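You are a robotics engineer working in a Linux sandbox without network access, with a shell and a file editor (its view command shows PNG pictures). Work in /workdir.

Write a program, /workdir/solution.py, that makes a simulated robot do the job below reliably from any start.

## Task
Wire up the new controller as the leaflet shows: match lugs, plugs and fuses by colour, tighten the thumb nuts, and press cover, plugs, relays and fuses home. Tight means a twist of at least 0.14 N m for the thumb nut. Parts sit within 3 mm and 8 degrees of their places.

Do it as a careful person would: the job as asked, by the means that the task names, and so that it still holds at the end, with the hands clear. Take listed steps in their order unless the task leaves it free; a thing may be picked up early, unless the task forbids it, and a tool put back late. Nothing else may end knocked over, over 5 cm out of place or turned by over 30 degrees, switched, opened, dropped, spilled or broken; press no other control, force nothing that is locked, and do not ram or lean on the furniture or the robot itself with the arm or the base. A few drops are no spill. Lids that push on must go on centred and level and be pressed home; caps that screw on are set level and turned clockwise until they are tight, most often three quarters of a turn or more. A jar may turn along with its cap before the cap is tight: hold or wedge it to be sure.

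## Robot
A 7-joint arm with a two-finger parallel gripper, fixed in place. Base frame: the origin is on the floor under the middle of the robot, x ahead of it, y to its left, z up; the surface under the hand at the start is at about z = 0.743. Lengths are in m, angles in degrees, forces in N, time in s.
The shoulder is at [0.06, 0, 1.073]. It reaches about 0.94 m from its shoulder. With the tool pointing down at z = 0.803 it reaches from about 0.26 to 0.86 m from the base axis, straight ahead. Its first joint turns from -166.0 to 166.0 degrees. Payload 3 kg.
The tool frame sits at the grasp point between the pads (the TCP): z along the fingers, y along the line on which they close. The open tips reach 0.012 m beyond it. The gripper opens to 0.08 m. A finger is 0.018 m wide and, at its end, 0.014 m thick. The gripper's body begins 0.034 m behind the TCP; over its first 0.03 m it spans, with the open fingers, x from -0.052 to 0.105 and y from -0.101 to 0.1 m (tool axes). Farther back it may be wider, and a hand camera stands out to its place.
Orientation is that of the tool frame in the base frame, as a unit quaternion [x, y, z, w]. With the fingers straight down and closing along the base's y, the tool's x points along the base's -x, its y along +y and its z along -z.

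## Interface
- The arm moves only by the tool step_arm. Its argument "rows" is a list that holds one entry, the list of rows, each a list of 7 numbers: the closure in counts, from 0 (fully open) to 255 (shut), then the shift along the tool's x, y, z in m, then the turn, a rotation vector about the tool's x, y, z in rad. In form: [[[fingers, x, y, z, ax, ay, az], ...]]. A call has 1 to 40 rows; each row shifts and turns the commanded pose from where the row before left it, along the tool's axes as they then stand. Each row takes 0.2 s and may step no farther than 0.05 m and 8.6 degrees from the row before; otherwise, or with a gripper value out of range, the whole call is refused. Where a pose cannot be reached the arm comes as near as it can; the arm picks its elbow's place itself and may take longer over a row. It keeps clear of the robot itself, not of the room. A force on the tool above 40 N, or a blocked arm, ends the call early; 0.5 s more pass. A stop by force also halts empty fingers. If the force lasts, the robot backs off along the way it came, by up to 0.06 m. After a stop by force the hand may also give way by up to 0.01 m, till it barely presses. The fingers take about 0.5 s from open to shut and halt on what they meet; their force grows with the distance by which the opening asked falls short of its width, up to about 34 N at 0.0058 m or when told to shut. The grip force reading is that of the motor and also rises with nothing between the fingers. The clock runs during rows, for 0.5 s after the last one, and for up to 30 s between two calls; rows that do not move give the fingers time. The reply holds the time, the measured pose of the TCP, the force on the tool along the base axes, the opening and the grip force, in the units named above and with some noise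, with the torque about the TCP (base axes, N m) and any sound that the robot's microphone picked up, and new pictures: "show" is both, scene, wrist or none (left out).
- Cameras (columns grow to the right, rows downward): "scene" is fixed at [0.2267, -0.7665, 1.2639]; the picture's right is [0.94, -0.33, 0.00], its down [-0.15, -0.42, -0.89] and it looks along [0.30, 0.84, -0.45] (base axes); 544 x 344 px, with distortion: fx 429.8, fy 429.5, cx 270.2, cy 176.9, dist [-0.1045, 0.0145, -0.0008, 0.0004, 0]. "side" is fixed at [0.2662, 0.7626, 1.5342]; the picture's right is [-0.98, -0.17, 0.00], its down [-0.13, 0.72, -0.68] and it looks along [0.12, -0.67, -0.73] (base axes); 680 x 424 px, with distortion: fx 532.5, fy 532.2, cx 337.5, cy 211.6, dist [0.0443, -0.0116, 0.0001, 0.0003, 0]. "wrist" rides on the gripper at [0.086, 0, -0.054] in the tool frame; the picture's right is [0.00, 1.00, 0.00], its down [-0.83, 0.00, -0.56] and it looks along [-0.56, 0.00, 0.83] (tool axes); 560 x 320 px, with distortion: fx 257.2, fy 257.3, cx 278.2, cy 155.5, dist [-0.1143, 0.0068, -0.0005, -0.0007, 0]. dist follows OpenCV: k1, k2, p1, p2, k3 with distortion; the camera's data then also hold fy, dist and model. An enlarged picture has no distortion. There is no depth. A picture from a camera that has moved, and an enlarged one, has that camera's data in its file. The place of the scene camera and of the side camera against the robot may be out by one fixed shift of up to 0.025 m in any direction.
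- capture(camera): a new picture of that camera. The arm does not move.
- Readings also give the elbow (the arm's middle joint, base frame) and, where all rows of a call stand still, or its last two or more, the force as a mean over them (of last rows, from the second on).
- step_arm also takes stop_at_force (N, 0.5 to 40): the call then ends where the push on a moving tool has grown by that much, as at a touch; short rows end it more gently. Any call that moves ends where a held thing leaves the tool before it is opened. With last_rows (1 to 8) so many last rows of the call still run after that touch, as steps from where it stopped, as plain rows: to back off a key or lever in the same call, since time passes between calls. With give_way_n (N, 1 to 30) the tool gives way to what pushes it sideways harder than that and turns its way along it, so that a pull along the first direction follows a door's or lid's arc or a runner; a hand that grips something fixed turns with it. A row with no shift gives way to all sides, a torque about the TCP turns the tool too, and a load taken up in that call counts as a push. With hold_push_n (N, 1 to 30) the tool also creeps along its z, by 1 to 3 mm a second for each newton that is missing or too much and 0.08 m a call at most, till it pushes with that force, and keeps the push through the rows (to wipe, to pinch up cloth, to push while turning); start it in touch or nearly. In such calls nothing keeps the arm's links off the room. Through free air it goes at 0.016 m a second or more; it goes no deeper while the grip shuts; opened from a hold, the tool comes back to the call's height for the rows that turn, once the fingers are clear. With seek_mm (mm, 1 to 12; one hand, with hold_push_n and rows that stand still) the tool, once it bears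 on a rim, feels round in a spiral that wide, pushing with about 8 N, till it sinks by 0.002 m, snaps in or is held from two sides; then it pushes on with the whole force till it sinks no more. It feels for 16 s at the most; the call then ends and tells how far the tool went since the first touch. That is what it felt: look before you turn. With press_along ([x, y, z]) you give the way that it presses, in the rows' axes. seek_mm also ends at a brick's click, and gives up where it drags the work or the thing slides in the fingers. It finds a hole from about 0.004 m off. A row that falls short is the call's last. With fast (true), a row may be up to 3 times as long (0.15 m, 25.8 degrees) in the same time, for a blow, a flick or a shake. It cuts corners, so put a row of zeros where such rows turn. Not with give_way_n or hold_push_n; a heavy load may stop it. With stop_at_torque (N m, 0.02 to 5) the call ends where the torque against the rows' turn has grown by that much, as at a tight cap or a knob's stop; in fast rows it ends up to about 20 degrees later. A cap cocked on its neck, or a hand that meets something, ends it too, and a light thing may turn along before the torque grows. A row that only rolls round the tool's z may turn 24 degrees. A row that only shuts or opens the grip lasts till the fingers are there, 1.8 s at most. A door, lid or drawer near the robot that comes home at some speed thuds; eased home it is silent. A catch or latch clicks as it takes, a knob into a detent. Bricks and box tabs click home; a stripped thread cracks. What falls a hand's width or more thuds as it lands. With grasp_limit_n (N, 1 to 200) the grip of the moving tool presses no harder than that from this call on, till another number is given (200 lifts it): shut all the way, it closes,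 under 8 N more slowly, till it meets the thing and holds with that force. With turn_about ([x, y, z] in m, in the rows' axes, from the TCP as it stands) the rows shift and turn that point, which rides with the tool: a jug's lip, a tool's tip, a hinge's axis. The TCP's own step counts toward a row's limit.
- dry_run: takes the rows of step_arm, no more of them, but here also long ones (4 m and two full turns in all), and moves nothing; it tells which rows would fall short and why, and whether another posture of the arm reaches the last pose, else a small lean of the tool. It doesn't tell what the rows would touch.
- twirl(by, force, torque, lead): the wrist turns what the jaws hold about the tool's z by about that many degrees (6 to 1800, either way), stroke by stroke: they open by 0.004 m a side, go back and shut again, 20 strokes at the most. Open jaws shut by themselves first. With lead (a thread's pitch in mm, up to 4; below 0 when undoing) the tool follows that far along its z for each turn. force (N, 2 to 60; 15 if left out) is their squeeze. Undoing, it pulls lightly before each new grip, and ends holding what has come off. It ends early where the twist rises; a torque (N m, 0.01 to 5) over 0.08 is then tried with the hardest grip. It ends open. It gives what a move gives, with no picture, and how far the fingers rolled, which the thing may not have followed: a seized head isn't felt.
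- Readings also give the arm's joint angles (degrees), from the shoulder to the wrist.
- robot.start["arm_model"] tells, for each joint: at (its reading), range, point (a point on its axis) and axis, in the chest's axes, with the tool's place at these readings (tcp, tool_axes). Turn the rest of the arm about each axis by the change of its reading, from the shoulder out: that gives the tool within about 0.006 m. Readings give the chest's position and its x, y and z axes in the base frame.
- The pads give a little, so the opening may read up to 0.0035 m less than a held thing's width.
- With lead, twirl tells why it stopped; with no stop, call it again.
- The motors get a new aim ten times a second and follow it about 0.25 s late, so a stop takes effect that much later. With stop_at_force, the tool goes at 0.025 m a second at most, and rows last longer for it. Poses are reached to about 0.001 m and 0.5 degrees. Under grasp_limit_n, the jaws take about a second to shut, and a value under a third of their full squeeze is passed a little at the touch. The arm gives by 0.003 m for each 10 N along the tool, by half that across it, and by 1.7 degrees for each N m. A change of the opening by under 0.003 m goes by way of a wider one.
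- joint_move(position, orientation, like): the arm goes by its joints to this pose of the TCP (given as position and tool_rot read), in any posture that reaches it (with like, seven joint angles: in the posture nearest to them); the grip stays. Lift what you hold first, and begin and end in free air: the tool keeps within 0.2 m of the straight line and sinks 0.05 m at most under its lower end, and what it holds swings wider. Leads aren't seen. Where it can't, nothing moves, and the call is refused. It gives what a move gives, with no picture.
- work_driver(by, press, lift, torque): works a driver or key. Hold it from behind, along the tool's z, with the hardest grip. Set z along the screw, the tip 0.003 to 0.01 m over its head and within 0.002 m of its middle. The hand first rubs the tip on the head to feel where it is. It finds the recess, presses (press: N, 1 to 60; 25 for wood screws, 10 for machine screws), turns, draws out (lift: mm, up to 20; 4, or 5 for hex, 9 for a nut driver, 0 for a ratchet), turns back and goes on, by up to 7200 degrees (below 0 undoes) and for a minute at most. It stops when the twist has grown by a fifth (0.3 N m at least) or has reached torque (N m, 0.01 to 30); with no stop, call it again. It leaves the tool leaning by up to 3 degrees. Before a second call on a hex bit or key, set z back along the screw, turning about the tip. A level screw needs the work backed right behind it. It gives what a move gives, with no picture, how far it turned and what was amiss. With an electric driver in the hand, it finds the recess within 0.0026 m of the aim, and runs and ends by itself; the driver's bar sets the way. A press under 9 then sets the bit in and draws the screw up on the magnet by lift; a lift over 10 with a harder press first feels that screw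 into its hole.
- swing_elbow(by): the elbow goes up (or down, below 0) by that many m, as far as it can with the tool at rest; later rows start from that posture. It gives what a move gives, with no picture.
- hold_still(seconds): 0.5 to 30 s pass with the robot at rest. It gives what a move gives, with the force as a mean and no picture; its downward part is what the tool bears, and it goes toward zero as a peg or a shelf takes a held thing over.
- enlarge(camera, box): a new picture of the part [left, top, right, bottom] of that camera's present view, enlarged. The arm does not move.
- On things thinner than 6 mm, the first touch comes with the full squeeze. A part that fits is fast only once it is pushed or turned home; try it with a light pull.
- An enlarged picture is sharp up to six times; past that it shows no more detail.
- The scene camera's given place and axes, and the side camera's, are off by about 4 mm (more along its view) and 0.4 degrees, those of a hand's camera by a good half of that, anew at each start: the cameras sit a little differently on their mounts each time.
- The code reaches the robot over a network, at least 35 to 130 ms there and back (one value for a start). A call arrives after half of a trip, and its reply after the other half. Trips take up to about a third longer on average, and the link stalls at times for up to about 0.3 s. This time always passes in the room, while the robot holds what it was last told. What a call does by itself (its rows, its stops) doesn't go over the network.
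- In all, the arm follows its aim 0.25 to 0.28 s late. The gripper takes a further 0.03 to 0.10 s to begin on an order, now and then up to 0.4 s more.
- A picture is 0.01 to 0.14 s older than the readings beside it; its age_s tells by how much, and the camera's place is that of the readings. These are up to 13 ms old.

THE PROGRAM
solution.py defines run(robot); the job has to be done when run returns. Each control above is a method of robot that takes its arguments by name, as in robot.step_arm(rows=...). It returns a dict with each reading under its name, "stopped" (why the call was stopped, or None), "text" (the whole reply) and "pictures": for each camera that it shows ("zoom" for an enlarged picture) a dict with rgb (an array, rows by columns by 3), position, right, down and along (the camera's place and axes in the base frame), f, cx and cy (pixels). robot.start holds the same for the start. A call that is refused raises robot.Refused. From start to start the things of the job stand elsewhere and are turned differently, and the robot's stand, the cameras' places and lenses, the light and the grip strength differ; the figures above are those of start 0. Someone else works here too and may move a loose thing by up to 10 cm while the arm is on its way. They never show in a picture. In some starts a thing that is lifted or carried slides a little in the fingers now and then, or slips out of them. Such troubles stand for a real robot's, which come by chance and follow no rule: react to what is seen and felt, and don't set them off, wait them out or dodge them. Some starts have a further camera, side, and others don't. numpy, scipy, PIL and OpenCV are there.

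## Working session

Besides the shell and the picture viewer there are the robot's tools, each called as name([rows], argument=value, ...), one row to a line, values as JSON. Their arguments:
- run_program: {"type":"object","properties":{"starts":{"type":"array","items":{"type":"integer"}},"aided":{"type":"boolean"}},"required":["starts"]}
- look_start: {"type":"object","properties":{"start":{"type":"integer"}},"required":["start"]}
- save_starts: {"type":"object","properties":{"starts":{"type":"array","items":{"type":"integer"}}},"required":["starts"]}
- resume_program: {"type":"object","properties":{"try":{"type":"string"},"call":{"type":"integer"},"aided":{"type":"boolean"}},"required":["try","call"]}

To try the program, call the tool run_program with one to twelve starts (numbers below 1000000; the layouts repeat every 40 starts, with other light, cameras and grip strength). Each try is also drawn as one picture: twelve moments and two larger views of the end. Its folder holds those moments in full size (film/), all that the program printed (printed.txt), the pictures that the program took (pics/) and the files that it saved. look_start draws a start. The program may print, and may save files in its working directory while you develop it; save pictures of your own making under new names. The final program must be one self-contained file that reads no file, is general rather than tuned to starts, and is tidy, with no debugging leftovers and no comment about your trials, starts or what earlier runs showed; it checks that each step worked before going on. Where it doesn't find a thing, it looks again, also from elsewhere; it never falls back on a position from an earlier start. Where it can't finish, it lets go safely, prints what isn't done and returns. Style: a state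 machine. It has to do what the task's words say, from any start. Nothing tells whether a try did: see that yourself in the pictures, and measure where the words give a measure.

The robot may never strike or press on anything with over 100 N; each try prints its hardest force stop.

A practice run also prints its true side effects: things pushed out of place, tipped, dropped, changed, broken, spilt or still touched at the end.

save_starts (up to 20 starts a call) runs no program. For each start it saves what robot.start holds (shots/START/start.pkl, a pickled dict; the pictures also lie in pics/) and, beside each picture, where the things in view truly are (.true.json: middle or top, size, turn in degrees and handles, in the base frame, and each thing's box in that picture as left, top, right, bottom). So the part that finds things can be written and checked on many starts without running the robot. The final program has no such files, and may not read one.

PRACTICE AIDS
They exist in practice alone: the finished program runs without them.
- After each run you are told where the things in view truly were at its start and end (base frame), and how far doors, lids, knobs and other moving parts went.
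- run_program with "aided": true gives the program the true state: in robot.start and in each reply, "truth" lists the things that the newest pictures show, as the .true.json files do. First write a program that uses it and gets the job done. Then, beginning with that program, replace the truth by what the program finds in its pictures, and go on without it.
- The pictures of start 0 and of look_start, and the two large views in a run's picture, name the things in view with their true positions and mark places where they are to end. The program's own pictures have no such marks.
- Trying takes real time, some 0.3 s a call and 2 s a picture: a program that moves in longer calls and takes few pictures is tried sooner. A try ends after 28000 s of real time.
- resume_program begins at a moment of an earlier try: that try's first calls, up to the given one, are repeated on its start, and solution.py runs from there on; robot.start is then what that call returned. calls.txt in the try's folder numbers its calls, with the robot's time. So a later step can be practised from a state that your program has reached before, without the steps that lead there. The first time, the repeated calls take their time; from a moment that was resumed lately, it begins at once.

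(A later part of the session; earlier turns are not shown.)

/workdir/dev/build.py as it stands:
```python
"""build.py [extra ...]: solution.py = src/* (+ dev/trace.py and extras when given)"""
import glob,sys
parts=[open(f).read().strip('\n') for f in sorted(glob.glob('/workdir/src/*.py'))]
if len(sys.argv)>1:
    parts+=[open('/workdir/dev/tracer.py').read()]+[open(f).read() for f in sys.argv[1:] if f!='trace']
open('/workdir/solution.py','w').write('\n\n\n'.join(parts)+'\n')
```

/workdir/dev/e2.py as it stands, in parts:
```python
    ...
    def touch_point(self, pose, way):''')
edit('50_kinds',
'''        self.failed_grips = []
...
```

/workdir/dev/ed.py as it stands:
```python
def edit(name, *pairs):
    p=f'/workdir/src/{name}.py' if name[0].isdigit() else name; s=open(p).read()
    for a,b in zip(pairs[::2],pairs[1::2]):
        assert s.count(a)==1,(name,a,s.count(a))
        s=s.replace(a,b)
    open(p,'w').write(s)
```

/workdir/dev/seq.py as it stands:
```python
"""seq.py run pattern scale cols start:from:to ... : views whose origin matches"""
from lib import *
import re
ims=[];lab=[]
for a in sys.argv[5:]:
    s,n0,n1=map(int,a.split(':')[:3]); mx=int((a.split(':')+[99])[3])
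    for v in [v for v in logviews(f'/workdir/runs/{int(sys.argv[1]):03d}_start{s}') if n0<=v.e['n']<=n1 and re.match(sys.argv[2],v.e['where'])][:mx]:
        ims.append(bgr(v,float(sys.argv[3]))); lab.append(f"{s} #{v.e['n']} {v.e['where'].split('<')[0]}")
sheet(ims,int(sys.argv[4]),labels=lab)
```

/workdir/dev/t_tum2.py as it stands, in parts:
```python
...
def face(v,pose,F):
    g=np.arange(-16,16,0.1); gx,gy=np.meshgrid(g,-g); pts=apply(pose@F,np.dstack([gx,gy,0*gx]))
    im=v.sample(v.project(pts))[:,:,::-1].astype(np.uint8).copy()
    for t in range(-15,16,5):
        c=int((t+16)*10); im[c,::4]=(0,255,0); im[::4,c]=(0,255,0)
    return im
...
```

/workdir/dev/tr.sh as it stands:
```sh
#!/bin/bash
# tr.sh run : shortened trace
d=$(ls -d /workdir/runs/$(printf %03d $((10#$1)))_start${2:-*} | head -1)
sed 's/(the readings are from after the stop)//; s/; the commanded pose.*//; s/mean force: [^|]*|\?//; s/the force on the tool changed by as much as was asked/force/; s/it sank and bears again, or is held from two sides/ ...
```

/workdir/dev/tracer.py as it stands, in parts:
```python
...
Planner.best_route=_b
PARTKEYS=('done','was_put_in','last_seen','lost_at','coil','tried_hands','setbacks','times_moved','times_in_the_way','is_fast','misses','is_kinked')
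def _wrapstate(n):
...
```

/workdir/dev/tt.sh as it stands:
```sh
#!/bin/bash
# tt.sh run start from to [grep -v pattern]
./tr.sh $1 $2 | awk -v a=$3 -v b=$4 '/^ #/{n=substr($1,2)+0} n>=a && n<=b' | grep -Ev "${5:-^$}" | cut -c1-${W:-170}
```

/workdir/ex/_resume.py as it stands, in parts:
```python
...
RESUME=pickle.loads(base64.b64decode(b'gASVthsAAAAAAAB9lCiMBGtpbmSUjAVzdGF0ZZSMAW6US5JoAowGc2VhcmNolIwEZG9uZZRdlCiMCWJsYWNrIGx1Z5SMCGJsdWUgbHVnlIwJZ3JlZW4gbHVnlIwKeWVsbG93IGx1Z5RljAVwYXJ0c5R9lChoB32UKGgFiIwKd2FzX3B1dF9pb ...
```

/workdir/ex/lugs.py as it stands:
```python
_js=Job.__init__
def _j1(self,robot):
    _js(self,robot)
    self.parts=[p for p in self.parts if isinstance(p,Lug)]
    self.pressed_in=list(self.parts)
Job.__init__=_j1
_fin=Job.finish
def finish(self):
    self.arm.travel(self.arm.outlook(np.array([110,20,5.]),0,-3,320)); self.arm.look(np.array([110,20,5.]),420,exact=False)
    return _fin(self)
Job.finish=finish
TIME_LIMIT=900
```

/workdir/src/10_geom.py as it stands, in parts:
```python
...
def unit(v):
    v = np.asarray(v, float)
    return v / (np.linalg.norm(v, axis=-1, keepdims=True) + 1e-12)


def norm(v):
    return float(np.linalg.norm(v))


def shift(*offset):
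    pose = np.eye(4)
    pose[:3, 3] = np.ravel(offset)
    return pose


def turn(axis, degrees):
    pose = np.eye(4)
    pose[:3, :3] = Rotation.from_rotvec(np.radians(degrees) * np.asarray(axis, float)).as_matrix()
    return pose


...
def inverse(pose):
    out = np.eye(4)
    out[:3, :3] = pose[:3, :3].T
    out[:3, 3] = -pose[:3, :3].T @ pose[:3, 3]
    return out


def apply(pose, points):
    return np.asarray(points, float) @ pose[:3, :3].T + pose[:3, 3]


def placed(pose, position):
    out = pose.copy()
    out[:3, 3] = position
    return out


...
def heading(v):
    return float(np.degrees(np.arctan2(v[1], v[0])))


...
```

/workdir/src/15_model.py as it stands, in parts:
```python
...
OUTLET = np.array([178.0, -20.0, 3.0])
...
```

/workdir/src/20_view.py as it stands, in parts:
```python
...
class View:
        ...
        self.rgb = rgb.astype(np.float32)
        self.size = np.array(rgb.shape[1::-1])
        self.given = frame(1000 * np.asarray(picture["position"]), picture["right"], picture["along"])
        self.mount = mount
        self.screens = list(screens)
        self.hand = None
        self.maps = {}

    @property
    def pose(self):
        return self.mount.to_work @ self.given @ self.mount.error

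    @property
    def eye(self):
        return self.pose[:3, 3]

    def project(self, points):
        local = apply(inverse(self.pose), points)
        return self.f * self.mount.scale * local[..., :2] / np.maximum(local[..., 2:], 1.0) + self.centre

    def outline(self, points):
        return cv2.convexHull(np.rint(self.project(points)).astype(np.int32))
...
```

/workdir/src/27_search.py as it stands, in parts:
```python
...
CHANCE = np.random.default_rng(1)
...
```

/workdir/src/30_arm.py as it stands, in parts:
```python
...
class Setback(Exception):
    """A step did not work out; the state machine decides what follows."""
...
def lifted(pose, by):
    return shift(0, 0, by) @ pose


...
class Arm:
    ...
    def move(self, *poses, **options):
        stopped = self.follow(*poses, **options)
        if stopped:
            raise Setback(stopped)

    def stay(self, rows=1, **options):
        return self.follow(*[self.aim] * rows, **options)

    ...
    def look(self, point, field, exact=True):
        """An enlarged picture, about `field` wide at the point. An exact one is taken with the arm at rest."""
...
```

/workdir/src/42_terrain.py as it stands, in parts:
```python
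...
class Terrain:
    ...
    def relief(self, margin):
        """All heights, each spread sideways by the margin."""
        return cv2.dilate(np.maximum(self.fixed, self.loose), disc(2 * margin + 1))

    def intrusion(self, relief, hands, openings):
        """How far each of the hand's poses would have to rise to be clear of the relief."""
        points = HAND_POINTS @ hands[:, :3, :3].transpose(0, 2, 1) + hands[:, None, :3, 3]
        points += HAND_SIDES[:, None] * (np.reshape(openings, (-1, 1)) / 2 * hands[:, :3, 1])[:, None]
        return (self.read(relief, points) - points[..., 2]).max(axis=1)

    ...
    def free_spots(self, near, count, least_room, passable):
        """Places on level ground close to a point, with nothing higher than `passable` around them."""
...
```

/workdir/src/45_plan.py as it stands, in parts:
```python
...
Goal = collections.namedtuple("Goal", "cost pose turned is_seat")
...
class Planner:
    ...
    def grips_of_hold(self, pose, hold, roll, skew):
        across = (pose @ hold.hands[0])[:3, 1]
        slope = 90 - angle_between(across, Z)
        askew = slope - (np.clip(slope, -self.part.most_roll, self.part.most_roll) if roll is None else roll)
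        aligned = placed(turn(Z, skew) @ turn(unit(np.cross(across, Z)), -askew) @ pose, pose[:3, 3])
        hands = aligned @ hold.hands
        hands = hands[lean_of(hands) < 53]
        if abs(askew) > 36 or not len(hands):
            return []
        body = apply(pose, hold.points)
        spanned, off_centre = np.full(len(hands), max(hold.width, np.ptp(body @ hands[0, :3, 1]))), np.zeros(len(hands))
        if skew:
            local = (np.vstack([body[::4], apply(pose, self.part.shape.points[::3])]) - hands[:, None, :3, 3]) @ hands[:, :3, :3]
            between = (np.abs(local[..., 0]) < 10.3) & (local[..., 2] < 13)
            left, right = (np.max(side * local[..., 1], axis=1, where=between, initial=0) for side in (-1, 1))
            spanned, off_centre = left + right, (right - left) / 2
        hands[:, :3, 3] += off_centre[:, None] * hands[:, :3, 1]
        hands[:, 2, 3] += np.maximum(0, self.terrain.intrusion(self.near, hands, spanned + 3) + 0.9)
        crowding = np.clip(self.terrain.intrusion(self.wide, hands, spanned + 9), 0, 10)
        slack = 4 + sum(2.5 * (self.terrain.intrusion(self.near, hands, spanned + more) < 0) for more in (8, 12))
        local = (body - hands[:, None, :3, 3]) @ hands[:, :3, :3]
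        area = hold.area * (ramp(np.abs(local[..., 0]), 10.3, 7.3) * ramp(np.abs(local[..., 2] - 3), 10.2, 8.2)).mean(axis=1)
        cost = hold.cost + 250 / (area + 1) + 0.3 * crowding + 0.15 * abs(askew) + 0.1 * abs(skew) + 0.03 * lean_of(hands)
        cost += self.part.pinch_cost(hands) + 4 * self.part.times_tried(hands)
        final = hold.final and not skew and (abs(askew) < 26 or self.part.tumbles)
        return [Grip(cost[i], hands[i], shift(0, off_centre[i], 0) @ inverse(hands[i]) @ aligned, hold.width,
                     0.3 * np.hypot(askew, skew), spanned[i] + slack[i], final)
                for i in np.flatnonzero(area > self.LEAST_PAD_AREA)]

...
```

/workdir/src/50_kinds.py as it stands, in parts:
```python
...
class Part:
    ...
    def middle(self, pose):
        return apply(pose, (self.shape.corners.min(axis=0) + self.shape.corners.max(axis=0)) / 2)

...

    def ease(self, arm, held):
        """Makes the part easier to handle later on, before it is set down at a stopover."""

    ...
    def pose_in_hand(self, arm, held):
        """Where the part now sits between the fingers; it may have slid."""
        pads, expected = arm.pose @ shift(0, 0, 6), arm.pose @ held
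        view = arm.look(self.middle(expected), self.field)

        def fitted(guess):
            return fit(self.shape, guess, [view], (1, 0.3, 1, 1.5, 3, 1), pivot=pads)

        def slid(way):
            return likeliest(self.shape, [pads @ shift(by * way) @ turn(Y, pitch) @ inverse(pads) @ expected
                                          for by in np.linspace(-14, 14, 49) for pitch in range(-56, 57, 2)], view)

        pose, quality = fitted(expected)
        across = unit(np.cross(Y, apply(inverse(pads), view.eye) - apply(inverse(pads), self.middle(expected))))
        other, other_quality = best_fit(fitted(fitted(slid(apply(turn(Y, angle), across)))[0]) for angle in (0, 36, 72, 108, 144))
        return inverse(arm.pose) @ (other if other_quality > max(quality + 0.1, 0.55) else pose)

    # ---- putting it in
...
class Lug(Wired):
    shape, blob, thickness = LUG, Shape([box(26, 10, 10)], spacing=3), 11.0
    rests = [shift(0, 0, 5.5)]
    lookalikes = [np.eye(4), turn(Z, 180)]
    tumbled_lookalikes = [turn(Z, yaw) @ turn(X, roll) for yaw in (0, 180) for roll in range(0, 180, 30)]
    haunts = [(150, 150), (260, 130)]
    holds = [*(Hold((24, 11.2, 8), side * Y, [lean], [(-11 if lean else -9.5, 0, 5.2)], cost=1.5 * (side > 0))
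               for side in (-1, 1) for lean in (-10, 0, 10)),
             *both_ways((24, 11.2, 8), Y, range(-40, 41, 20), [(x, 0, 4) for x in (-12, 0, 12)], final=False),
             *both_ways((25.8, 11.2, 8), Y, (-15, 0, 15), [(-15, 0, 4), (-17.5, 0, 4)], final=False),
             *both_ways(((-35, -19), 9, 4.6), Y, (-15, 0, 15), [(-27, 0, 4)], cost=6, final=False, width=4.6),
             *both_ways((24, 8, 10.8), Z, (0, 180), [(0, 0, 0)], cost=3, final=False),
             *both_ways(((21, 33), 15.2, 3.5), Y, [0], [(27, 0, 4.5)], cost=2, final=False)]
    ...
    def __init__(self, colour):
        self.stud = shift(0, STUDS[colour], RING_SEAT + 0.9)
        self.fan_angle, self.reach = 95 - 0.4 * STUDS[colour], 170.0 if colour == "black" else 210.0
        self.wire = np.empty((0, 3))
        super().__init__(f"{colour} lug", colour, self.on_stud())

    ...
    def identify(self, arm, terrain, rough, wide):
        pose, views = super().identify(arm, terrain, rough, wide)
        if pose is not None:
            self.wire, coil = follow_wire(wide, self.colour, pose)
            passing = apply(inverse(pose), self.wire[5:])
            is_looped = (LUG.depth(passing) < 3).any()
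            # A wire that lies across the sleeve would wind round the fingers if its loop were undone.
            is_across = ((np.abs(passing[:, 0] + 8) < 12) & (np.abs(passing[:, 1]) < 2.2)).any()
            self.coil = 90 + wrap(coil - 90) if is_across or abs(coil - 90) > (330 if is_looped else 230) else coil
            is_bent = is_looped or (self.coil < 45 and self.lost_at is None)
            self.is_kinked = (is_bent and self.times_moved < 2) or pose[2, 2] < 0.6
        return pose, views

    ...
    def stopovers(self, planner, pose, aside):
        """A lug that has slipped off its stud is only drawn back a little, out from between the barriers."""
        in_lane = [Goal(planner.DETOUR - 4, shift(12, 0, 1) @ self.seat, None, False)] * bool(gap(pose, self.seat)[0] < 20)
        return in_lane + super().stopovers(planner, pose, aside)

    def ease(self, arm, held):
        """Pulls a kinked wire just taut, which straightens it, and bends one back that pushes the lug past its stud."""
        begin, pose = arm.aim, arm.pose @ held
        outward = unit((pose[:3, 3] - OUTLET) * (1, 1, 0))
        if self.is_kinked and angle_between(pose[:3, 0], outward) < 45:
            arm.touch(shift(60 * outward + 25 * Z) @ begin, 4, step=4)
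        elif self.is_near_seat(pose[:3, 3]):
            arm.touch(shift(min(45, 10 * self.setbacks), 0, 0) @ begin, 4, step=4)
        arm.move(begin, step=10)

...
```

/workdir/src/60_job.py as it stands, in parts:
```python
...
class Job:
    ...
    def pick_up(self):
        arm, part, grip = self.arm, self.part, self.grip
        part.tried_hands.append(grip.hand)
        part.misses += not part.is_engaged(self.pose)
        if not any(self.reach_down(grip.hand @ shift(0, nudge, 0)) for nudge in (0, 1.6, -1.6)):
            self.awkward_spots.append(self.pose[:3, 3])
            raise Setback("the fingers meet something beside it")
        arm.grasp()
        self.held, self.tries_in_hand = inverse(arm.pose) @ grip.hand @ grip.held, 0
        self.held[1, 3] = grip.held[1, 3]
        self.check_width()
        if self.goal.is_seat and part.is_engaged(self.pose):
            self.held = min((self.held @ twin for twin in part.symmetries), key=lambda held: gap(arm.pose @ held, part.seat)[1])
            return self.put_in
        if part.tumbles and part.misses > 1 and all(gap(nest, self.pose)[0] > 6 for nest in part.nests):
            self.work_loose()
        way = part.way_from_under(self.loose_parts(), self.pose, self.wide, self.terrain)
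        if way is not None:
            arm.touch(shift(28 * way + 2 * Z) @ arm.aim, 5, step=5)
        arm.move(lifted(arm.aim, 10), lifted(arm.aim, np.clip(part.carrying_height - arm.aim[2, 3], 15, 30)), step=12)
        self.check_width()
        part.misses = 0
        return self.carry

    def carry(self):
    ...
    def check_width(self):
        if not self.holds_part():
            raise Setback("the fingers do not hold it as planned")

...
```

View /tmp/m.png

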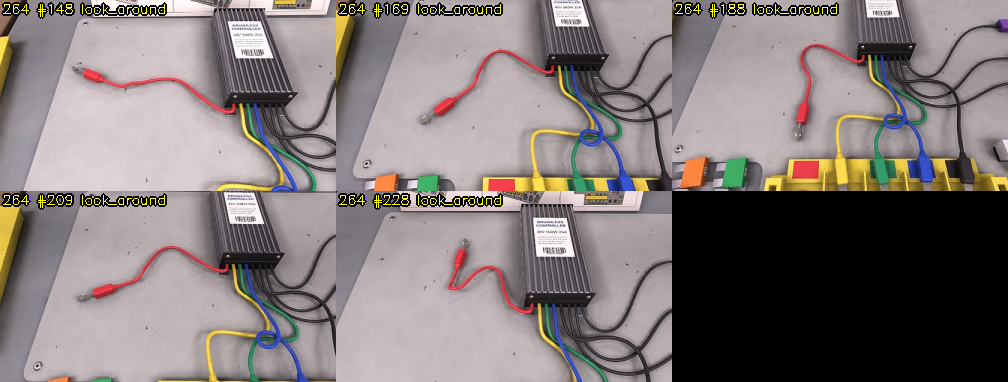

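```bash
cd /workdir/dev; cat > e1.py <<'E'
from ed import edit
edit('50_kinds',
'''    @property
    def stances(self):
        """A lug on its side is let go half rolled over: backwards or, if its twisted wire resists that, onwards."""
        return self.rests + [shift(0, 0, 38) @ turn(X, side * (130 if self.times_moved % 2 else 50)) for side in (-1, 1)]

''','',
'''    rests = [shift(0, 0, 5.5)]
''','''    rests = [shift(0, 0, 5.5)]
    stances = rests + [shift(0, 0, 38) @ turn(X, roll) for roll in (-50, 50)]
''',
'''        self.wire = np.empty((0, 3))
        super''','''        self.wire, self.times_on_side = np.empty((0, 3)), 0
        super''',
'''            self.is_kinked = (is_bent and self.times_moved < 2) or pose[2, 2] < 0.6
''','''            self.is_kinked = (is_bent and self.times_moved < 2) or (pose[2, 2] < 0.6 and not self.times_on_side)
''',
'''        """A lug that has slipped off its stud is only drawn back a little, out from between the barriers."""
''','''        """A lug that has slipped off its stud is only drawn back a little, out from between the barriers."""
        if pose[2, 2] < 0.7 and self.times_on_side and not aside:
            return self.bends(planner, pose)
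''',
'''    def ease(self, arm, held):
        """Pulls a kinked wire''','''    def bends(self, planner, pose):
        """Goals at which the slack wire arches anew. That rolls a lug which the twist in its wire keeps on its side."""
        spots = planner.terrain.free_spots(OUTLET + apply(turn(Z, self.fan_angle + 10), (self.reach - 65) * X), 3, 26, 6)
        return [Goal(planner.DETOUR + CHANCE.uniform(0, 3) + 0.04 * max(0, abs(self.coil - turned - 110) - 170),
                     shift(spot + 8 * Z) @ turn(Z, heading(pose[:3, 0]) + turned) @ turn(X, roll), turned, False)
                for spot, turned, roll in itertools.product(spots, (-160, -120, -80, 80, 120, 160), (-90, 90))]

    def ease(self, arm, held):
        """Pulls a kinked wire''',
'''        outward = unit((pose[:3, 3] - OUTLET) * (1, 1, 0))
''','''        outward = unit((pose[:3, 3] - OUTLET) * (1, 1, 0))
        self.times_on_side += abs(held[1, 2]) > 0.7
''')
edit('45_plan','(abs(askew) < 26 or self.part.tumbles)','(abs(askew) < 26 or self.part.tumbles or self.part.times_moved > 1)')
edit('/workdir/dev/tracer.py',"'is_kinked')","'is_kinked','times_on_side')")
E
python e1.py; cd ..; cat > ex/lim.py <<'E'
TIME_LIMIT=520
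RESUME['parts']['red lug']['times_on_side']=1
E
python dev/build.py ex/_resume.py ex/lugs.py ex/lim.py
```

```text
(no output)
```

resume_program(try="runs/043_start264", call=146)

```text
start 264: the program ran to its end; ended at 570 s after 181 calls; force stops 0; side effects: none; picture: runs/048_start264/film.png
truly, at the start (base frame, m): red power lug middle [0.323, 0.509, 0.749], turned -135.0 degrees; yellow power lug middle [0.284, 0.579, 0.748], turned -49.0 degrees; green power lug middle [0.266, 0.541, 0.748], turned -40.0 degrees; blue power lug middle [0.334, 0.414, 0.748], turned -29.0 degrees; black power lug middle [0.277, 0.425, 0.748], turned -43.0 degrees; thumb nut middle [0.003, 0.484, 0.75], turned 72.0 degrees; thumb nut middle [0.028, 0.444, 0.75], turned -50.0 degrees; thumb nut middle [0.069, 0.416, 0.75], turned 75.0 degrees; thumb nut middle [0.117, 0.378, 0.75], turned -55.0 degrees; thumb nut middle [0.137, 0.338, 0.75], turned 134.0 degrees; terminal cover middle [0.182, 0.668, 0.752], turned 55.0 degrees; white throttle plug middle [0.568, 0.234, 0.749], turned 44.0 degrees; orange hall plug middle [0.595, 0.265, 0.749], turned 42.0 degrees; purple brake plug middle [0.648, 0.312, 0.749], turned 43.0 degrees; power relay middle [0.071, 0.523, 0.765], turned -45.0 degrees; power relay middle [0.111, 0.483, 0.765], turned -45.0 degrees
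truly, at the end (base frame, m): red power lug middle [0.388, 0.56, 0.751], turned 15.0 degrees; yellow power lug middle [0.282, 0.345, 0.761], turned 52.0 degrees; green power lug middle [0.312, 0.315, 0.761], turned 52.0 degrees; blue power lug middle [0.345, 0.284, 0.762], turned 41.0 degrees; black power lug middle [0.374, 0.253, 0.761], turned 37.0 degrees; thumb nut middle [0.003, 0.484, 0.75], turned 72.0 degrees; thumb nut middle [0.028, 0.444, 0.75], turned -50.0 degrees; thumb nut middle [0.069, 0.416, 0.75], turned 75.0 degrees; thumb nut middle [0.117, 0.378, 0.75], turned -55.0 degrees; thumb nut middle [0.137, 0.338, 0.75], turned 134.0 degrees; terminal cover middle [0.182, 0.668, 0.752], turned 55.0 degrees; white throttle plug middle [0.568, 0.234, 0.749], turned 44.0 degrees; orange hall plug middle [0.595, 0.265, 0.749], turned 42.0 degrees; purple brake plug middle [0.648, 0.312, 0.749], turned 43.0 degrees; power relay middle [0.071, 0.523, 0.765], turned -45.0 degrees; power relay middle [0.111, 0.483, 0.765], turned -45.0 degrees
```

```bash
cd /workdir/dev; W=140 ./tt.sh 048 264 146 400 | grep -E 'fit (any_pose_in|pose_in_hand|pose_near_stud)|route|==.*(drag)|^[a-zA-Z]' | awk '!s[$0]++' | head -50; python seq.py 048 'look_around|view_of_stud' 0.5 4 264:140:360:12
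```

```text
 fit any_pose_in q0.86 at[232.3 204.9 6.8] x[0.39 0.92 0.01] z[-0.89 0.38 0.26]
 route cost 17.1 w11/22 y67 l-1 m52 -> [234. 166. 8.] y-13 l0 m54 coil 113
 fit pose_in_hand q0.84 at[233.4 166. 31.8] x[0.97 -0.23 0. ] z[0.23 0.97 -0.03]
 fit any_pose_in q0.82 at[250.4 184.4 6.6] x[0.89 0.45 0.04] z[-0.45 0.89 -0.07]
 route cost 14.0 w11/20 y207 l3 m22 -> [273. 127. 8.] y87 l-0 m51 coil 153
 fit pose_in_hand q0.80 at[273.8 126. 30.3] x[-0.04 -1. 0.01] z[-1. 0.04 0.01]
 route cost 7.5 w11/18 y-80 l11 m39 -> seat y180 l10 m30 coil 260
red lug: it is no longer where it was seen
 fit pose_near_stud q0.81 at[26.3 45.1 18.1] x[-0.99 -0.11 -0.01] z[-0.02 0.16 0.99]
 fit any_pose_in q0.83 at[272.9 125.7 6.8] x[0.19 -0.98 0.03] z[-0.95 -0.17 0.25]
 route cost 15.5 w11/22 y-80 l-2 m22 -> [234. 166. 8.] y81 l-0 m54 coil 259
 fit pose_in_hand q0.90 at[234.3 165.6 30.6] x[0.16 0.99 -0.02] z[0.99 -0.16 -0.01]
 fit pose_near_stud q0.81 at[26.3 45.3 18.1] x[-0.99 -0.11 -0.02] z[-0.04 0.17 0.98]
 fit any_pose_in q0.76 at[235.4 172. 7.3] x[0.53 0.85 0.02] z[0.78 -0.49 0.38]
 route cost 16.6 w11/22 y58 l-1 m54 -> [273. 127. 8.] y-62 l0 m43 coil 122
 fit pose_in_hand q0.83 at[273.1 126.8 31.5] x[0.48 -0.87 -0.06] z[-0.88 -0.48 0. ]
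 fit pose_near_stud q0.80 at[26.3 45.1 18.1] x[-0.99 -0.11 -0.02] z[-0.03 0.16 0.99]
 fit any_pose_in q0.75 at[284.4 139.4 7.5] x[0.84 -0.55 -0.01] z[-0.5 -0.78 0.37]
 route cost 16.5 w11/22 y-33 l1 m48 -> [224. 117. 8.] y47 l-0 m57 coil 213
== drag red lug (after call 269, cpu 45)
red lug: there was no room to grip it
 fit pose_near_stud q0.79 at[26.4 45.1 18. ] x[-0.99 -0.12 -0.01] z[-0.03 0.18 0.98]
 fit any_pose_in q0.79 at[272.6 153.4 6.7] x[0.94 -0.35 0.01] z[-0.34 -0.89 0.29]
 route cost 15.9 w11/22 y-21 l-0 m49 -> [273. 127. 8.] y139 l-0 m51 coil 201
 fit pose_in_hand q0.93 at[273.1 126.8 30. ] x[-0.75 0.66 0. ] z[0.66 0.75 0. ]
 fit pose_near_stud q0.79 at[26.5 45. 18.1] x[-0.99 -0.11 -0.02] z[-0.04 0.17 0.99]
 fit any_pose_in q0.80 at[269.8 129.6 8. ] x[-0.69 0.73 -0.02] z[0.67 0.63 -0.39]
 route cost 16.8 w11/22 y133 l1 m51 -> [273. 127. 8.] y53 l-0 m50 coil 47
== drag red lug (after call 310, cpu 64)
OUT OF TIME
Not done: red lug.
```

View /tmp/m.png

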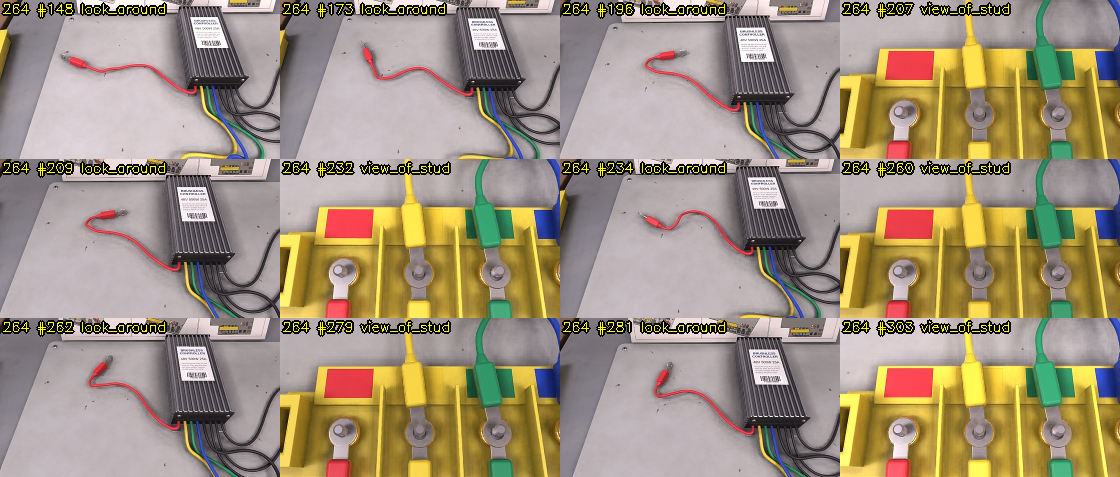

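```bash
cd /workdir; cp /tmp/src_043/*.py src/; cd dev; cat > e1.py <<'E'
from ed import edit
edit('50_kinds',
'''    @property
    def stances(self):
        """A lug on its side is let go half rolled over: backwards or, if its twisted wire resists that, onwards."""
        return self.rests + [shift(0, 0, 38) @ turn(X, side * (130 if self.times_moved % 2 else 50)) for side in (-1, 1)]

''','',
'''    rests = [shift(0, 0, 5.5)]
''','''    rests = [shift(0, 0, 5.5)]
    stances = rests + [shift(0, 0, 38) @ turn(X, roll) for roll in (-50, 50)]
''',
'''        self.wire = np.empty((0, 3))
        super''','''        self.wire, self.was_on_side, self.twist = np.empty((0, 3)), False, 0.0
        super''',
'''            self.is_kinked = (is_bent and self.times_moved < 2) or pose[2, 2] < 0.6
''','''            self.twist = np.sign(pose[2, 1]) * (self.was_on_side and pose[2, 2] < 0.7)
            pose = pose @ turn(X, -90 * self.twist)
            self.is_kinked = (is_bent and self.times_moved < 2) or pose[2, 2] < 0.6
''',
'''    def ease(self, arm, held):
        """Pulls a kinked wire''','''    def roll_over(self, arm, held, terrain):
        """Tilts the hand against a twist that keeps the lug on its side, and lets the lug roll onto its next face."""
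        if not self.twist:
            return
        begin, pose = arm.aim, arm.aim @ held
        for way in (self.twist, -self.twist):
            tilted = pose @ turn(X, 56 * way) @ inverse(held)
            tilted = shift(25 * unit(tilted[:3, 2] * (1, 1, 0))) @ tilted
            tilted = lifted(tilted, terrain.intrusion(terrain.relief(3), tilted[None], 18)[0] + 8)
            inward = OUTLET - tilted[:3, 3]
            tilted = shift(inward * (1, 1, 0) * (1 - norm(inward[:2]) / norm(inward))) @ tilted
            upright_hand = placed(begin, tilted[:3, 3])
            arm.move(upright_hand, tilted, step=20)
            arm.move(tilted @ shift(0, 0, 2), opening=17.5)
            arm.stay(opening=0)
            arm.move(upright_hand, begin, step=20)
            view = arm.look(self.middle(pose), self.field)
            flat, on_side = (self.fit_in_hand(view, arm.pose @ held @ turn(X, roll))[1] for roll in (0, 90))
            if flat > on_side or arm.width < 7:
                return
        raise Setback("it stays on its side")

    def ease(self, arm, held):
        """Pulls a kinked wire''',
'''        outward = unit((pose[:3, 3] - OUTLET) * (1, 1, 0))
''','''        outward = unit((pose[:3, 3] - OUTLET) * (1, 1, 0))
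        self.was_on_side |= abs(held[1, 2]) > 0.7
''',
'''    def ease(self, arm, held):
        """Makes''','''    def roll_over(self, arm, held, terrain):
        """Turns a part that had to be taken by the wrong faces over between the fingers."""

    def ease(self, arm, held):
        """Makes''',
'''        pads, expected = arm.pose @ shift(0, 0, 6), arm.pose @ held
        view = arm.look(self.middle(expected), self.field)
''','''        view = arm.look(self.middle(arm.pose @ held), self.field)
        return inverse(arm.pose) @ self.fit_in_hand(view, arm.pose @ held)[0]

    def fit_in_hand(self, view, expected):
        pads = view.hand @ shift(0, 0, 6)
''',
'''        return inverse(arm.pose) @ (other if other_quality > max(quality + 0.1, 0.55) else pose)
''','''        return (other, other_quality) if other_quality > max(quality + 0.1, 0.55) else (pose, quality)
''')
edit('45_plan','(abs(askew) < 26 or self.part.tumbles)','(abs(askew) < 26 or self.part.tumbles or self.part.times_moved > 1)')
edit('60_job','''step=12)
        self.check_width()
''','''step=12)
        if self.goal.is_seat:
            part.roll_over(arm, self.held, self.terrain)
        self.check_width()
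''')
edit('/workdir/dev/tracer.py',"'times_on_side')","'was_on_side')")
E
python e1.py; cd ..; cat > ex/lim.py <<'E'
TIME_LIMIT=400
RESUME['parts']['red lug']['was_on_side']=True
E
python dev/build.py ex/_resume.py ex/lugs.py ex/lim.py
```

```text
(no output)
```

resume_program(try="runs/043_start264", call=146)

```text
start 264: the program ran to its end; ended at 412 s after 102 calls; force stops 0; side effects: none; picture: runs/049_start264/film.png
truly, at the start (base frame, m): red power lug middle [0.323, 0.509, 0.749], turned -135.0 degrees; yellow power lug middle [0.284, 0.579, 0.748], turned -49.0 degrees; green power lug middle [0.266, 0.541, 0.748], turned -40.0 degrees; blue power lug middle [0.334, 0.414, 0.748], turned -29.0 degrees; black power lug middle [0.277, 0.425, 0.748], turned -43.0 degrees; thumb nut middle [0.003, 0.484, 0.75], turned 72.0 degrees; thumb nut middle [0.028, 0.444, 0.75], turned -50.0 degrees; thumb nut middle [0.069, 0.416, 0.75], turned 75.0 degrees; thumb nut middle [0.117, 0.378, 0.75], turned -55.0 degrees; thumb nut middle [0.137, 0.338, 0.75], turned 134.0 degrees; terminal cover middle [0.182, 0.668, 0.752], turned 55.0 degrees; white throttle plug middle [0.568, 0.234, 0.749], turned 44.0 degrees; orange hall plug middle [0.595, 0.265, 0.749], turned 42.0 degrees; purple brake plug middle [0.648, 0.312, 0.749], turned 43.0 degrees; power relay middle [0.071, 0.523, 0.765], turned -45.0 degrees; power relay middle [0.111, 0.483, 0.765], turned -45.0 degrees
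truly, at the end (base frame, m): red power lug middle [0.349, 0.63, 0.75], turned -77.0 degrees; yellow power lug middle [0.282, 0.345, 0.761], turned 52.0 degrees; green power lug middle [0.312, 0.315, 0.761], turned 52.0 degrees; blue power lug middle [0.345, 0.284, 0.762], turned 41.0 degrees; black power lug middle [0.374, 0.253, 0.761], turned 37.0 degrees; thumb nut middle [0.003, 0.484, 0.75], turned 72.0 degrees; thumb nut middle [0.028, 0.444, 0.75], turned -50.0 degrees; thumb nut middle [0.069, 0.416, 0.75], turned 75.0 degrees; thumb nut middle [0.117, 0.378, 0.75], turned -55.0 degrees; thumb nut middle [0.137, 0.338, 0.75], turned 134.0 degrees; terminal cover middle [0.182, 0.668, 0.752], turned 55.0 degrees; white throttle plug middle [0.568, 0.234, 0.749], turned 44.0 degrees; orange hall plug middle [0.595, 0.265, 0.749], turned 42.0 degrees; purple brake plug middle [0.648, 0.312, 0.749], turned 43.0 degrees; power relay middle [0.071, 0.523, 0.765], turned -45.0 degrees; power relay middle [0.111, 0.483, 0.765], turned -45.0 degrees
```

```bash
cd /workdir/dev; W=140 ./tt.sh 049 264 146 400 | grep -E 'fit (any_pose_in|.*in_hand|pose_near_stud)|roll_over|seek|route|==.*(drag)|^[a-zA-Z]' | awk '!s[$0]++' | head -50; python seq.py 049 'roll_over|pose_in_hand|view_of_stud' 0.5 4 264:140:360:12
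```

```text
 fit any_pose_in q0.86 at[232.3 204.9 7. ] x[0.39 0.92 0.01] z[-0.89 0.38 0.26]
 route cost 10.2 w11/22 y67 l-1 m54 -> seat y180 l0 m44 coil 113
 #165 t288 roll_over<pick_up p[242.7 178.6 73.1] y66 l56 d[0.1 -0.8 0.7] F[0.6 -1.7 1.1] w10.2/29 
 #166 t289 roll_over<pick_up p[243.4 178.8 71.7] y66 l56 d[-0.8 -0. 0.4] F[-0.3 0.8 0.2] w17.4/0 
 #167 t290 roll_over<pick_up p[243.5 178.8 71.7] y66 l56 d[-0.7 0.1 0.4] F[0.2 0.1 -0.2] w0.1/24 
 #168 t292 roll_over<pick_up p[229.2 195.9 45. ] y67 l0 d[0.4 -0.2 0.1] F[0.3 0.1 0.3] w0.1/24 
 #169 view 5 roll_over<pick_up at [236. 213. 37.]
 fit fit_in_hand q0.00 at[235.3 210.1 44.1] x[0.35 0.83 -0.43] z[0.17 0.4 0.9 ]
 fit fit_in_hand q0.00 at[230.6 198.9 25.6] x[0.29 0.69 -0.66] z[0.92 -0.39 -0. ]
red lug: the fingers do not hold it as planned
 fit pose_near_stud q0.78 at[26.2 45.3 18.4] x[-0.99 -0.12 -0.02] z[-0.04 0.17 0.98]
 fit any_pose_in q0.82 at[262.9 192.2 6.7] x[0.53 0.85 0.04] z[0.85 -0.52 -0.1 ]
 route cost 8.8 w11/21 y58 l-2 m51 -> seat y180 l-0 m44 coil 122
red lug: it is no longer where it was seen
 fit pose_near_stud q0.82 at[26.1 45.4 18.1] x[-0.99 -0.12 0.02] z[0.01 0.04 1. ]
 fit any_pose_in q0.82 at[263.1 192.3 6.4] x[0.54 0.84 0.03] z[-0.84 0.53 0.15]
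 route cost 9.3 w11/21 y58 l-2 m51 -> seat y180 l-0 m44 coil 122
 fit pose_near_stud q0.78 at[26.4 45. 18.2] x[-0.99 -0.11 -0.01] z[-0.03 0.18 0.98]
 fit any_pose_in q0.80 at[263. 192.2 6.4] x[0.53 0.85 0.03] z[0.85 -0.52 -0.1 ]
 route cost 8.9 w11/21 y58 l-2 m51 -> seat y180 l0 m44 coil 122
 fit pose_near_stud q0.80 at[26.2 45.1 18.2] x[-0.99 -0.12 -0.01] z[-0.03 0.17 0.98]
 fit any_pose_in q0.81 at[263. 192.2 6.5] x[0.53 0.85 0.03] z[0.85 -0.52 -0.1 ]
OUT OF TIME
Not done: red lug.
```

View /tmp/m.png

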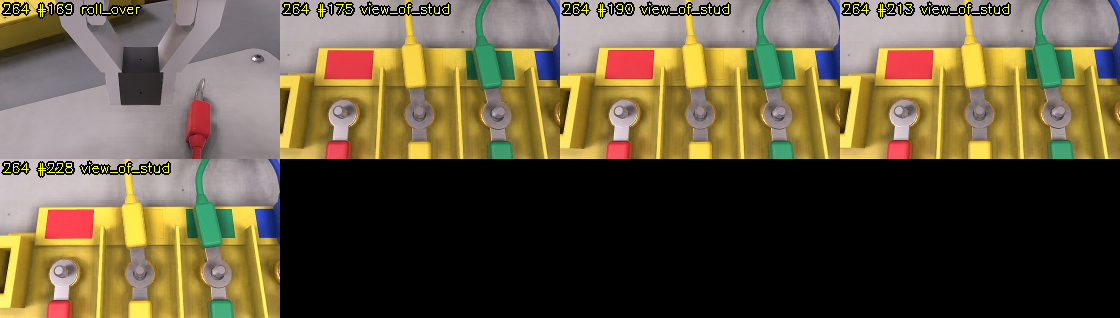

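```bash
cd /workdir; cp /tmp/src_043/*.py src/; cd dev; cat > e1.py <<'E'
from ed import edit
edit('50_kinds',
'''        """A lug on its side is let go half rolled over: backwards or, if its twisted wire resists that, onwards."""
        return self.rests + [shift(0, 0, 38) @ turn(X, side * (130 if self.times_moved % 2 else 50)) for side in (-1, 1)]
''','''        """A lug on its side is let go half rolled over, unless the twist in its wire resists that."""
        height, roll = (8, 90) if self.is_twisted else (38, 50)
        return self.rests + [shift(0, 0, height) @ turn(X, side * roll) for side in (-1, 1)]
''',
'''        self.wire = np.empty((0, 3))
        super''','''        self.wire, self.is_twisted = np.empty((0, 3)), False
        super''',
'''            self.is_kinked = (is_bent and self.times_moved < 2) or pose[2, 2] < 0.6
''','''            is_on_side = pose[2, 2] < 0.6
            self.is_kinked = (is_bent and self.times_moved < 2) or is_on_side
            # A twisted wire takes another set when it is coiled once round and then drawn out.
            self.coil += 360 * (is_on_side and self.is_twisted)
''',
'''        outward = unit((pose[:3, 3] - OUTLET) * (1, 1, 0))
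''','''        outward = unit((pose[:3, 3] - OUTLET) * (1, 1, 0))
        self.is_twisted = abs(held[1, 2]) > 0.7
''')
edit('45_plan','(abs(askew) < 26 or self.part.tumbles)','(abs(askew) < 26 or self.part.tumbles or self.part.times_moved > 1)')
edit('/workdir/dev/tracer.py',"'was_on_side')","'is_twisted')")
E
python e1.py; cd ..; cat > ex/lim.py <<'E'
TIME_LIMIT=420
RESUME['parts']['red lug']['is_twisted']=True
E
python dev/build.py ex/_resume.py ex/lugs.py ex/lim.py
```

```text
(no output)
```

resume_program(try="runs/043_start264", call=146)

```text
start 264: the program ran to its end; ended at 465 s after 116 calls; force stops 0; side effects: none; picture: runs/050_start264/film.png
truly, at the start (base frame, m): red power lug middle [0.323, 0.509, 0.749], turned -135.0 degrees; yellow power lug middle [0.284, 0.579, 0.748], turned -49.0 degrees; green power lug middle [0.266, 0.541, 0.748], turned -40.0 degrees; blue power lug middle [0.334, 0.414, 0.748], turned -29.0 degrees; black power lug middle [0.277, 0.425, 0.748], turned -43.0 degrees; thumb nut middle [0.003, 0.484, 0.75], turned 72.0 degrees; thumb nut middle [0.028, 0.444, 0.75], turned -50.0 degrees; thumb nut middle [0.069, 0.416, 0.75], turned 75.0 degrees; thumb nut middle [0.117, 0.378, 0.75], turned -55.0 degrees; thumb nut middle [0.137, 0.338, 0.75], turned 134.0 degrees; terminal cover middle [0.182, 0.668, 0.752], turned 55.0 degrees; white throttle plug middle [0.568, 0.234, 0.749], turned 44.0 degrees; orange hall plug middle [0.595, 0.265, 0.749], turned 42.0 degrees; purple brake plug middle [0.648, 0.312, 0.749], turned 43.0 degrees; power relay middle [0.071, 0.523, 0.765], turned -45.0 degrees; power relay middle [0.111, 0.483, 0.765], turned -45.0 degrees
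truly, at the end (base frame, m): red power lug middle [0.34, 0.597, 0.766], turned -32.0 degrees; yellow power lug middle [0.282, 0.345, 0.761], turned 52.0 degrees; green power lug middle [0.312, 0.315, 0.761], turned 52.0 degrees; blue power lug middle [0.345, 0.284, 0.762], turned 41.0 degrees; black power lug middle [0.374, 0.253, 0.761], turned 37.0 degrees; thumb nut middle [0.003, 0.484, 0.75], turned 72.0 degrees; thumb nut middle [0.028, 0.444, 0.75], turned -50.0 degrees; thumb nut middle [0.069, 0.416, 0.75], turned 75.0 degrees; thumb nut middle [0.117, 0.378, 0.75], turned -55.0 degrees; thumb nut middle [0.137, 0.338, 0.75], turned 134.0 degrees; terminal cover middle [0.182, 0.668, 0.752], turned 55.0 degrees; white throttle plug middle [0.568, 0.234, 0.749], turned 44.0 degrees; orange hall plug middle [0.595, 0.265, 0.749], turned 42.0 degrees; purple brake plug middle [0.648, 0.312, 0.749], turned 43.0 degrees; power relay middle [0.071, 0.523, 0.765], turned -45.0 degrees; power relay middle [0.111, 0.483, 0.765], turned -45.0 degrees
```

```bash
cd /workdir/dev; W=140 ./tt.sh 050 264 146 400 | grep -E 'fit (any_pose_in|.*in_hand|pose_near_stud)|touch<ease|seek|route|==.*(drag)|^[a-zA-Z]' | awk '!s[$0]++' | head -50; python seq.py 050 'look_around|pose_in_hand|view_of_stud' 0.5 4 264:140:360:12
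```

```text
 fit any_pose_in q0.85 at[232.3 204.9 6.9] x[0.39 0.92 0.01] z[-0.89 0.38 0.26]
 route cost 23.0 w11/23 y-98 l14 m6 -> [257. 119. 8.] y107 l0 m53 coil 473
 fit pose_in_hand q0.60 at[259.5 109.5 43.2] x[0.23 -0.82 0.52] z[0.96 0.28 0.01]
 fit any_pose_in q0.81 at[253.1 120.2 7.7] x[-0.19 -0.97 0.13] z[-0.98 0.19 -0.02]
 route cost 23.2 w11/26 y64 l7 m52 -> [279. 164. 8.] y169 l0 m49 coil 281
 fit pose_in_hand q0.81 at[275.3 164. 30. ] x[0.97 -0.21 -0.14] z[0.22 0.98 0.02]
 fit any_pose_in q0.81 at[274.9 162. 9.6] x[1. 0. -0.09] z[-0. -1. -0.03]
 route cost 26.4 w11/20 y-0 l5 m47 -> [208. 129. 8.] y220 l0 m5 coil 540
 fit pose_in_hand q0.90 at[208.6 129.3 30.8] x[-0.77 -0.64 -0.01] z[0.64 -0.77 -0. ]
 route cost 9.9 w11/23 y44 l18 m54 -> seat y180 l10 m29 coil 138
red lug: it is no longer where it was seen
 fit pose_near_stud q0.81 at[26.3 45.2 18.3] x[-0.99 -0.12 -0.02] z[-0.04 0.16 0.99]
 fit any_pose_in q0.76 at[202.7 122.7 10. ] x[-0.69 -0.71 -0.1 ] z[-0.66 0.68 -0.31]
 route cost 17.5 w11/23 y44 l-6 m53 -> [279. 164. 8.] y196 l-0 m31 coil 314
 fit pose_in_hand q0.76 at[278.3 163.5 29.5] x[0.97 0.26 0.02] z[-0.26 0.97 0. ]
OUT OF TIME
Not done: red lug.
```

View /tmp/m.png

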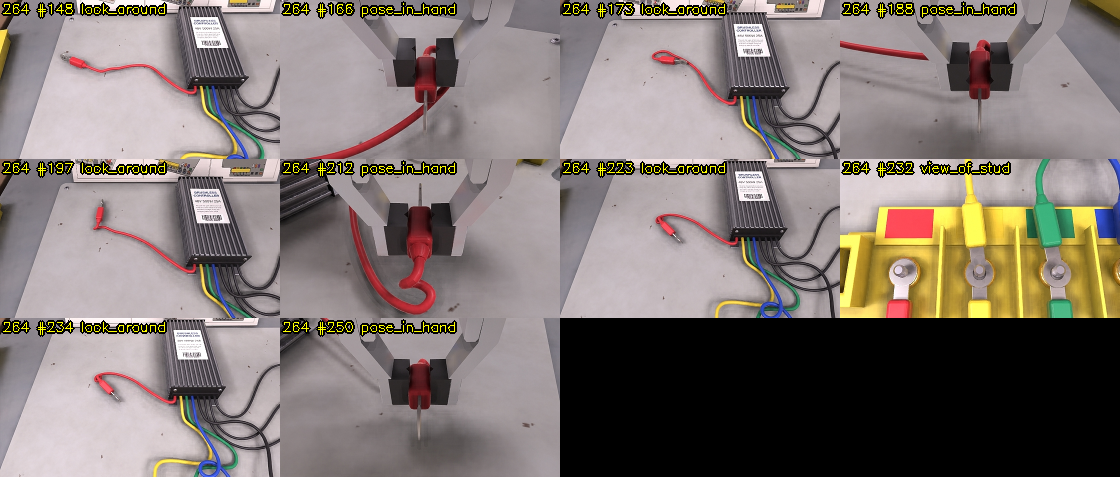

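```bash
cd /workdir/dev; cat > e1.py <<'E'
from ed import edit
edit('50_kinds',
'''            # A twisted wire takes another set when it is coiled once round and then drawn out.
            self.coil += 360 * (is_on_side and self.is_twisted)
''','''            if is_on_side and self.is_twisted:  # The wire takes another set when it is coiled once round and drawn out.
                self.coil = 225 - self.fan_angle + (self.fan_angle - heading(pose[:3, 0]) - 45) % 360
''')
E
python e1.py; cd ..; sed -i 's/420/400/' ex/lim.py; python dev/build.py ex/_resume.py ex/lugs.py ex/lim.py
```

```text
(no output)
```

resume_program(try="runs/043_start264", call=146)

```text
start 264: the program ran to its end; ended at 433 s after 95 calls; force stops 0; side effects: none; picture: runs/051_start264/film.png
truly, at the start (base frame, m): red power lug middle [0.323, 0.509, 0.749], turned -135.0 degrees; yellow power lug middle [0.284, 0.579, 0.748], turned -49.0 degrees; green power lug middle [0.266, 0.541, 0.748], turned -40.0 degrees; blue power lug middle [0.334, 0.414, 0.748], turned -29.0 degrees; black power lug middle [0.277, 0.425, 0.748], turned -43.0 degrees; thumb nut middle [0.003, 0.484, 0.75], turned 72.0 degrees; thumb nut middle [0.028, 0.444, 0.75], turned -50.0 degrees; thumb nut middle [0.069, 0.416, 0.75], turned 75.0 degrees; thumb nut middle [0.117, 0.378, 0.75], turned -55.0 degrees; thumb nut middle [0.137, 0.338, 0.75], turned 134.0 degrees; terminal cover middle [0.182, 0.668, 0.752], turned 55.0 degrees; white throttle plug middle [0.568, 0.234, 0.749], turned 44.0 degrees; orange hall plug middle [0.595, 0.265, 0.749], turned 42.0 degrees; purple brake plug middle [0.648, 0.312, 0.749], turned 43.0 degrees; power relay middle [0.071, 0.523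, 0.765], turned -45.0 degrees; power relay middle [0.111, 0.483, 0.765], turned -45.0 degrees
truly, at the end (base frame, m): red power lug middle [0.257, 0.371, 0.763], turned 35.0 degrees; yellow power lug middle [0.282, 0.345, 0.761], turned 52.0 degrees; green power lug middle [0.312, 0.315, 0.761], turned 52.0 degrees; blue power lug middle [0.345, 0.284, 0.762], turned 41.0 degrees; black power lug middle [0.374, 0.253, 0.761], turned 37.0 degrees; thumb nut middle [0.003, 0.484, 0.75], turned 72.0 degrees; thumb nut middle [0.028, 0.444, 0.75], turned -50.0 degrees; thumb nut middle [0.069, 0.416, 0.75], turned 75.0 degrees; thumb nut middle [0.117, 0.378, 0.75], turned -55.0 degrees; thumb nut middle [0.137, 0.338, 0.75], turned 134.0 degrees; terminal cover middle [0.182, 0.668, 0.752], turned 55.0 degrees; white throttle plug middle [0.568, 0.234, 0.749], turned 44.0 degrees; orange hall plug middle [0.595, 0.265, 0.749], turned 42.0 degrees; purple brake plug middle [0.648, 0.312, 0.749], turned 43.0 degrees; power relay middle [0.071, 0.523, 0.765], turned -45.0 degrees; power relay middle [0.111, 0.483, 0.765], turned -45.0 degrees
```

```bash
cd /workdir/dev; W=140 ./tt.sh 051 264 146 400 | grep -E 'fit (any_pose_in|.*in_hand|pose_near_stud)|touch<ease|seek|route|==.*(drag)|^[a-zA-Z]' | awk '!s[$0]++' | head -50; python seq.py 051 'look_around|approach|view_of_stud|finish' 0.5 4 264:165:360:8
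```

```text
 fit any_pose_in q0.83 at[232.5 204.9 7.2] x[0.39 0.92 0.01] z[-0.89 0.38 0.26]
 route cost 22.9 w11/23 y-98 l14 m6 -> [257. 119. 8.] y107 l0 m53 coil 473
 fit pose_in_hand q0.61 at[256.4 119.6 33.5] x[0.25 -0.89 0.39] z[0.96 0.28 0.04]
 route cost 22.2 w11/23 y106 l-7 m53 -> seat y0 l-10 m30 coil -107
red lug: it is no longer where it was seen
 fit pose_near_stud q0.76 at[26.1 45.3 18.1] x[-0.99 -0.12 -0.01] z[0. -0.15 0.99]
 fit any_pose_in q0.82 at[255.7 115.2 7.6] x[0.32 -0.94 0.05] z[-0.94 -0.32 0.12]
 route cost 27.4 w11/21 y-71 l-3 m30 -> [279. 164. 8.] y61 l-0 m48 coil 251
 fit pose_in_hand q0.77 at[279.3 163.3 36.5] x[0.48 0.86 -0.15] z[0.87 -0.49 -0.02]
 #202 t362 touch<ease p[295.9 193.4 51.7] y61 l1 d[0. 0. 0.] F[-1.8 -1.7 -1.2] w10.3/30 stop 12: force
 fit pose_near_stud q0.77 at[26.2 45.1 18.4] x[-0.99 -0.11 -0.02] z[-0.04 0.16 0.99]
 fit any_pose_in q0.85 at[283.8 179.8 10. ] x[0.62 0.76 -0.21] z[0.51 -0.19 0.84]
 route cost 13.0 w11/26 y43 l14 m41 -> seat y180 l-0 m44 coil 129
 fit pose_in_hand q0.80 at[27.6 84.2 36. ] x[-1. 0.01 0.05] z[0.05 0.03 1. ]
 #230 t418 press<seek p[37.2 83.6 28.7] y181 l2 d[0. 0. 0.] F[0.5 -0.3 3.7] w11.2/32 went: [0.0004, 0.0017, -0.0082] | stop 8: sank
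 fit pose_near_stud q0.84 at[27.1 79.2 19.9] x[-0.98 0.17 0.08] z[0.14 0.35 0.93]
OUT OF TIME
The controller is wired up.
```

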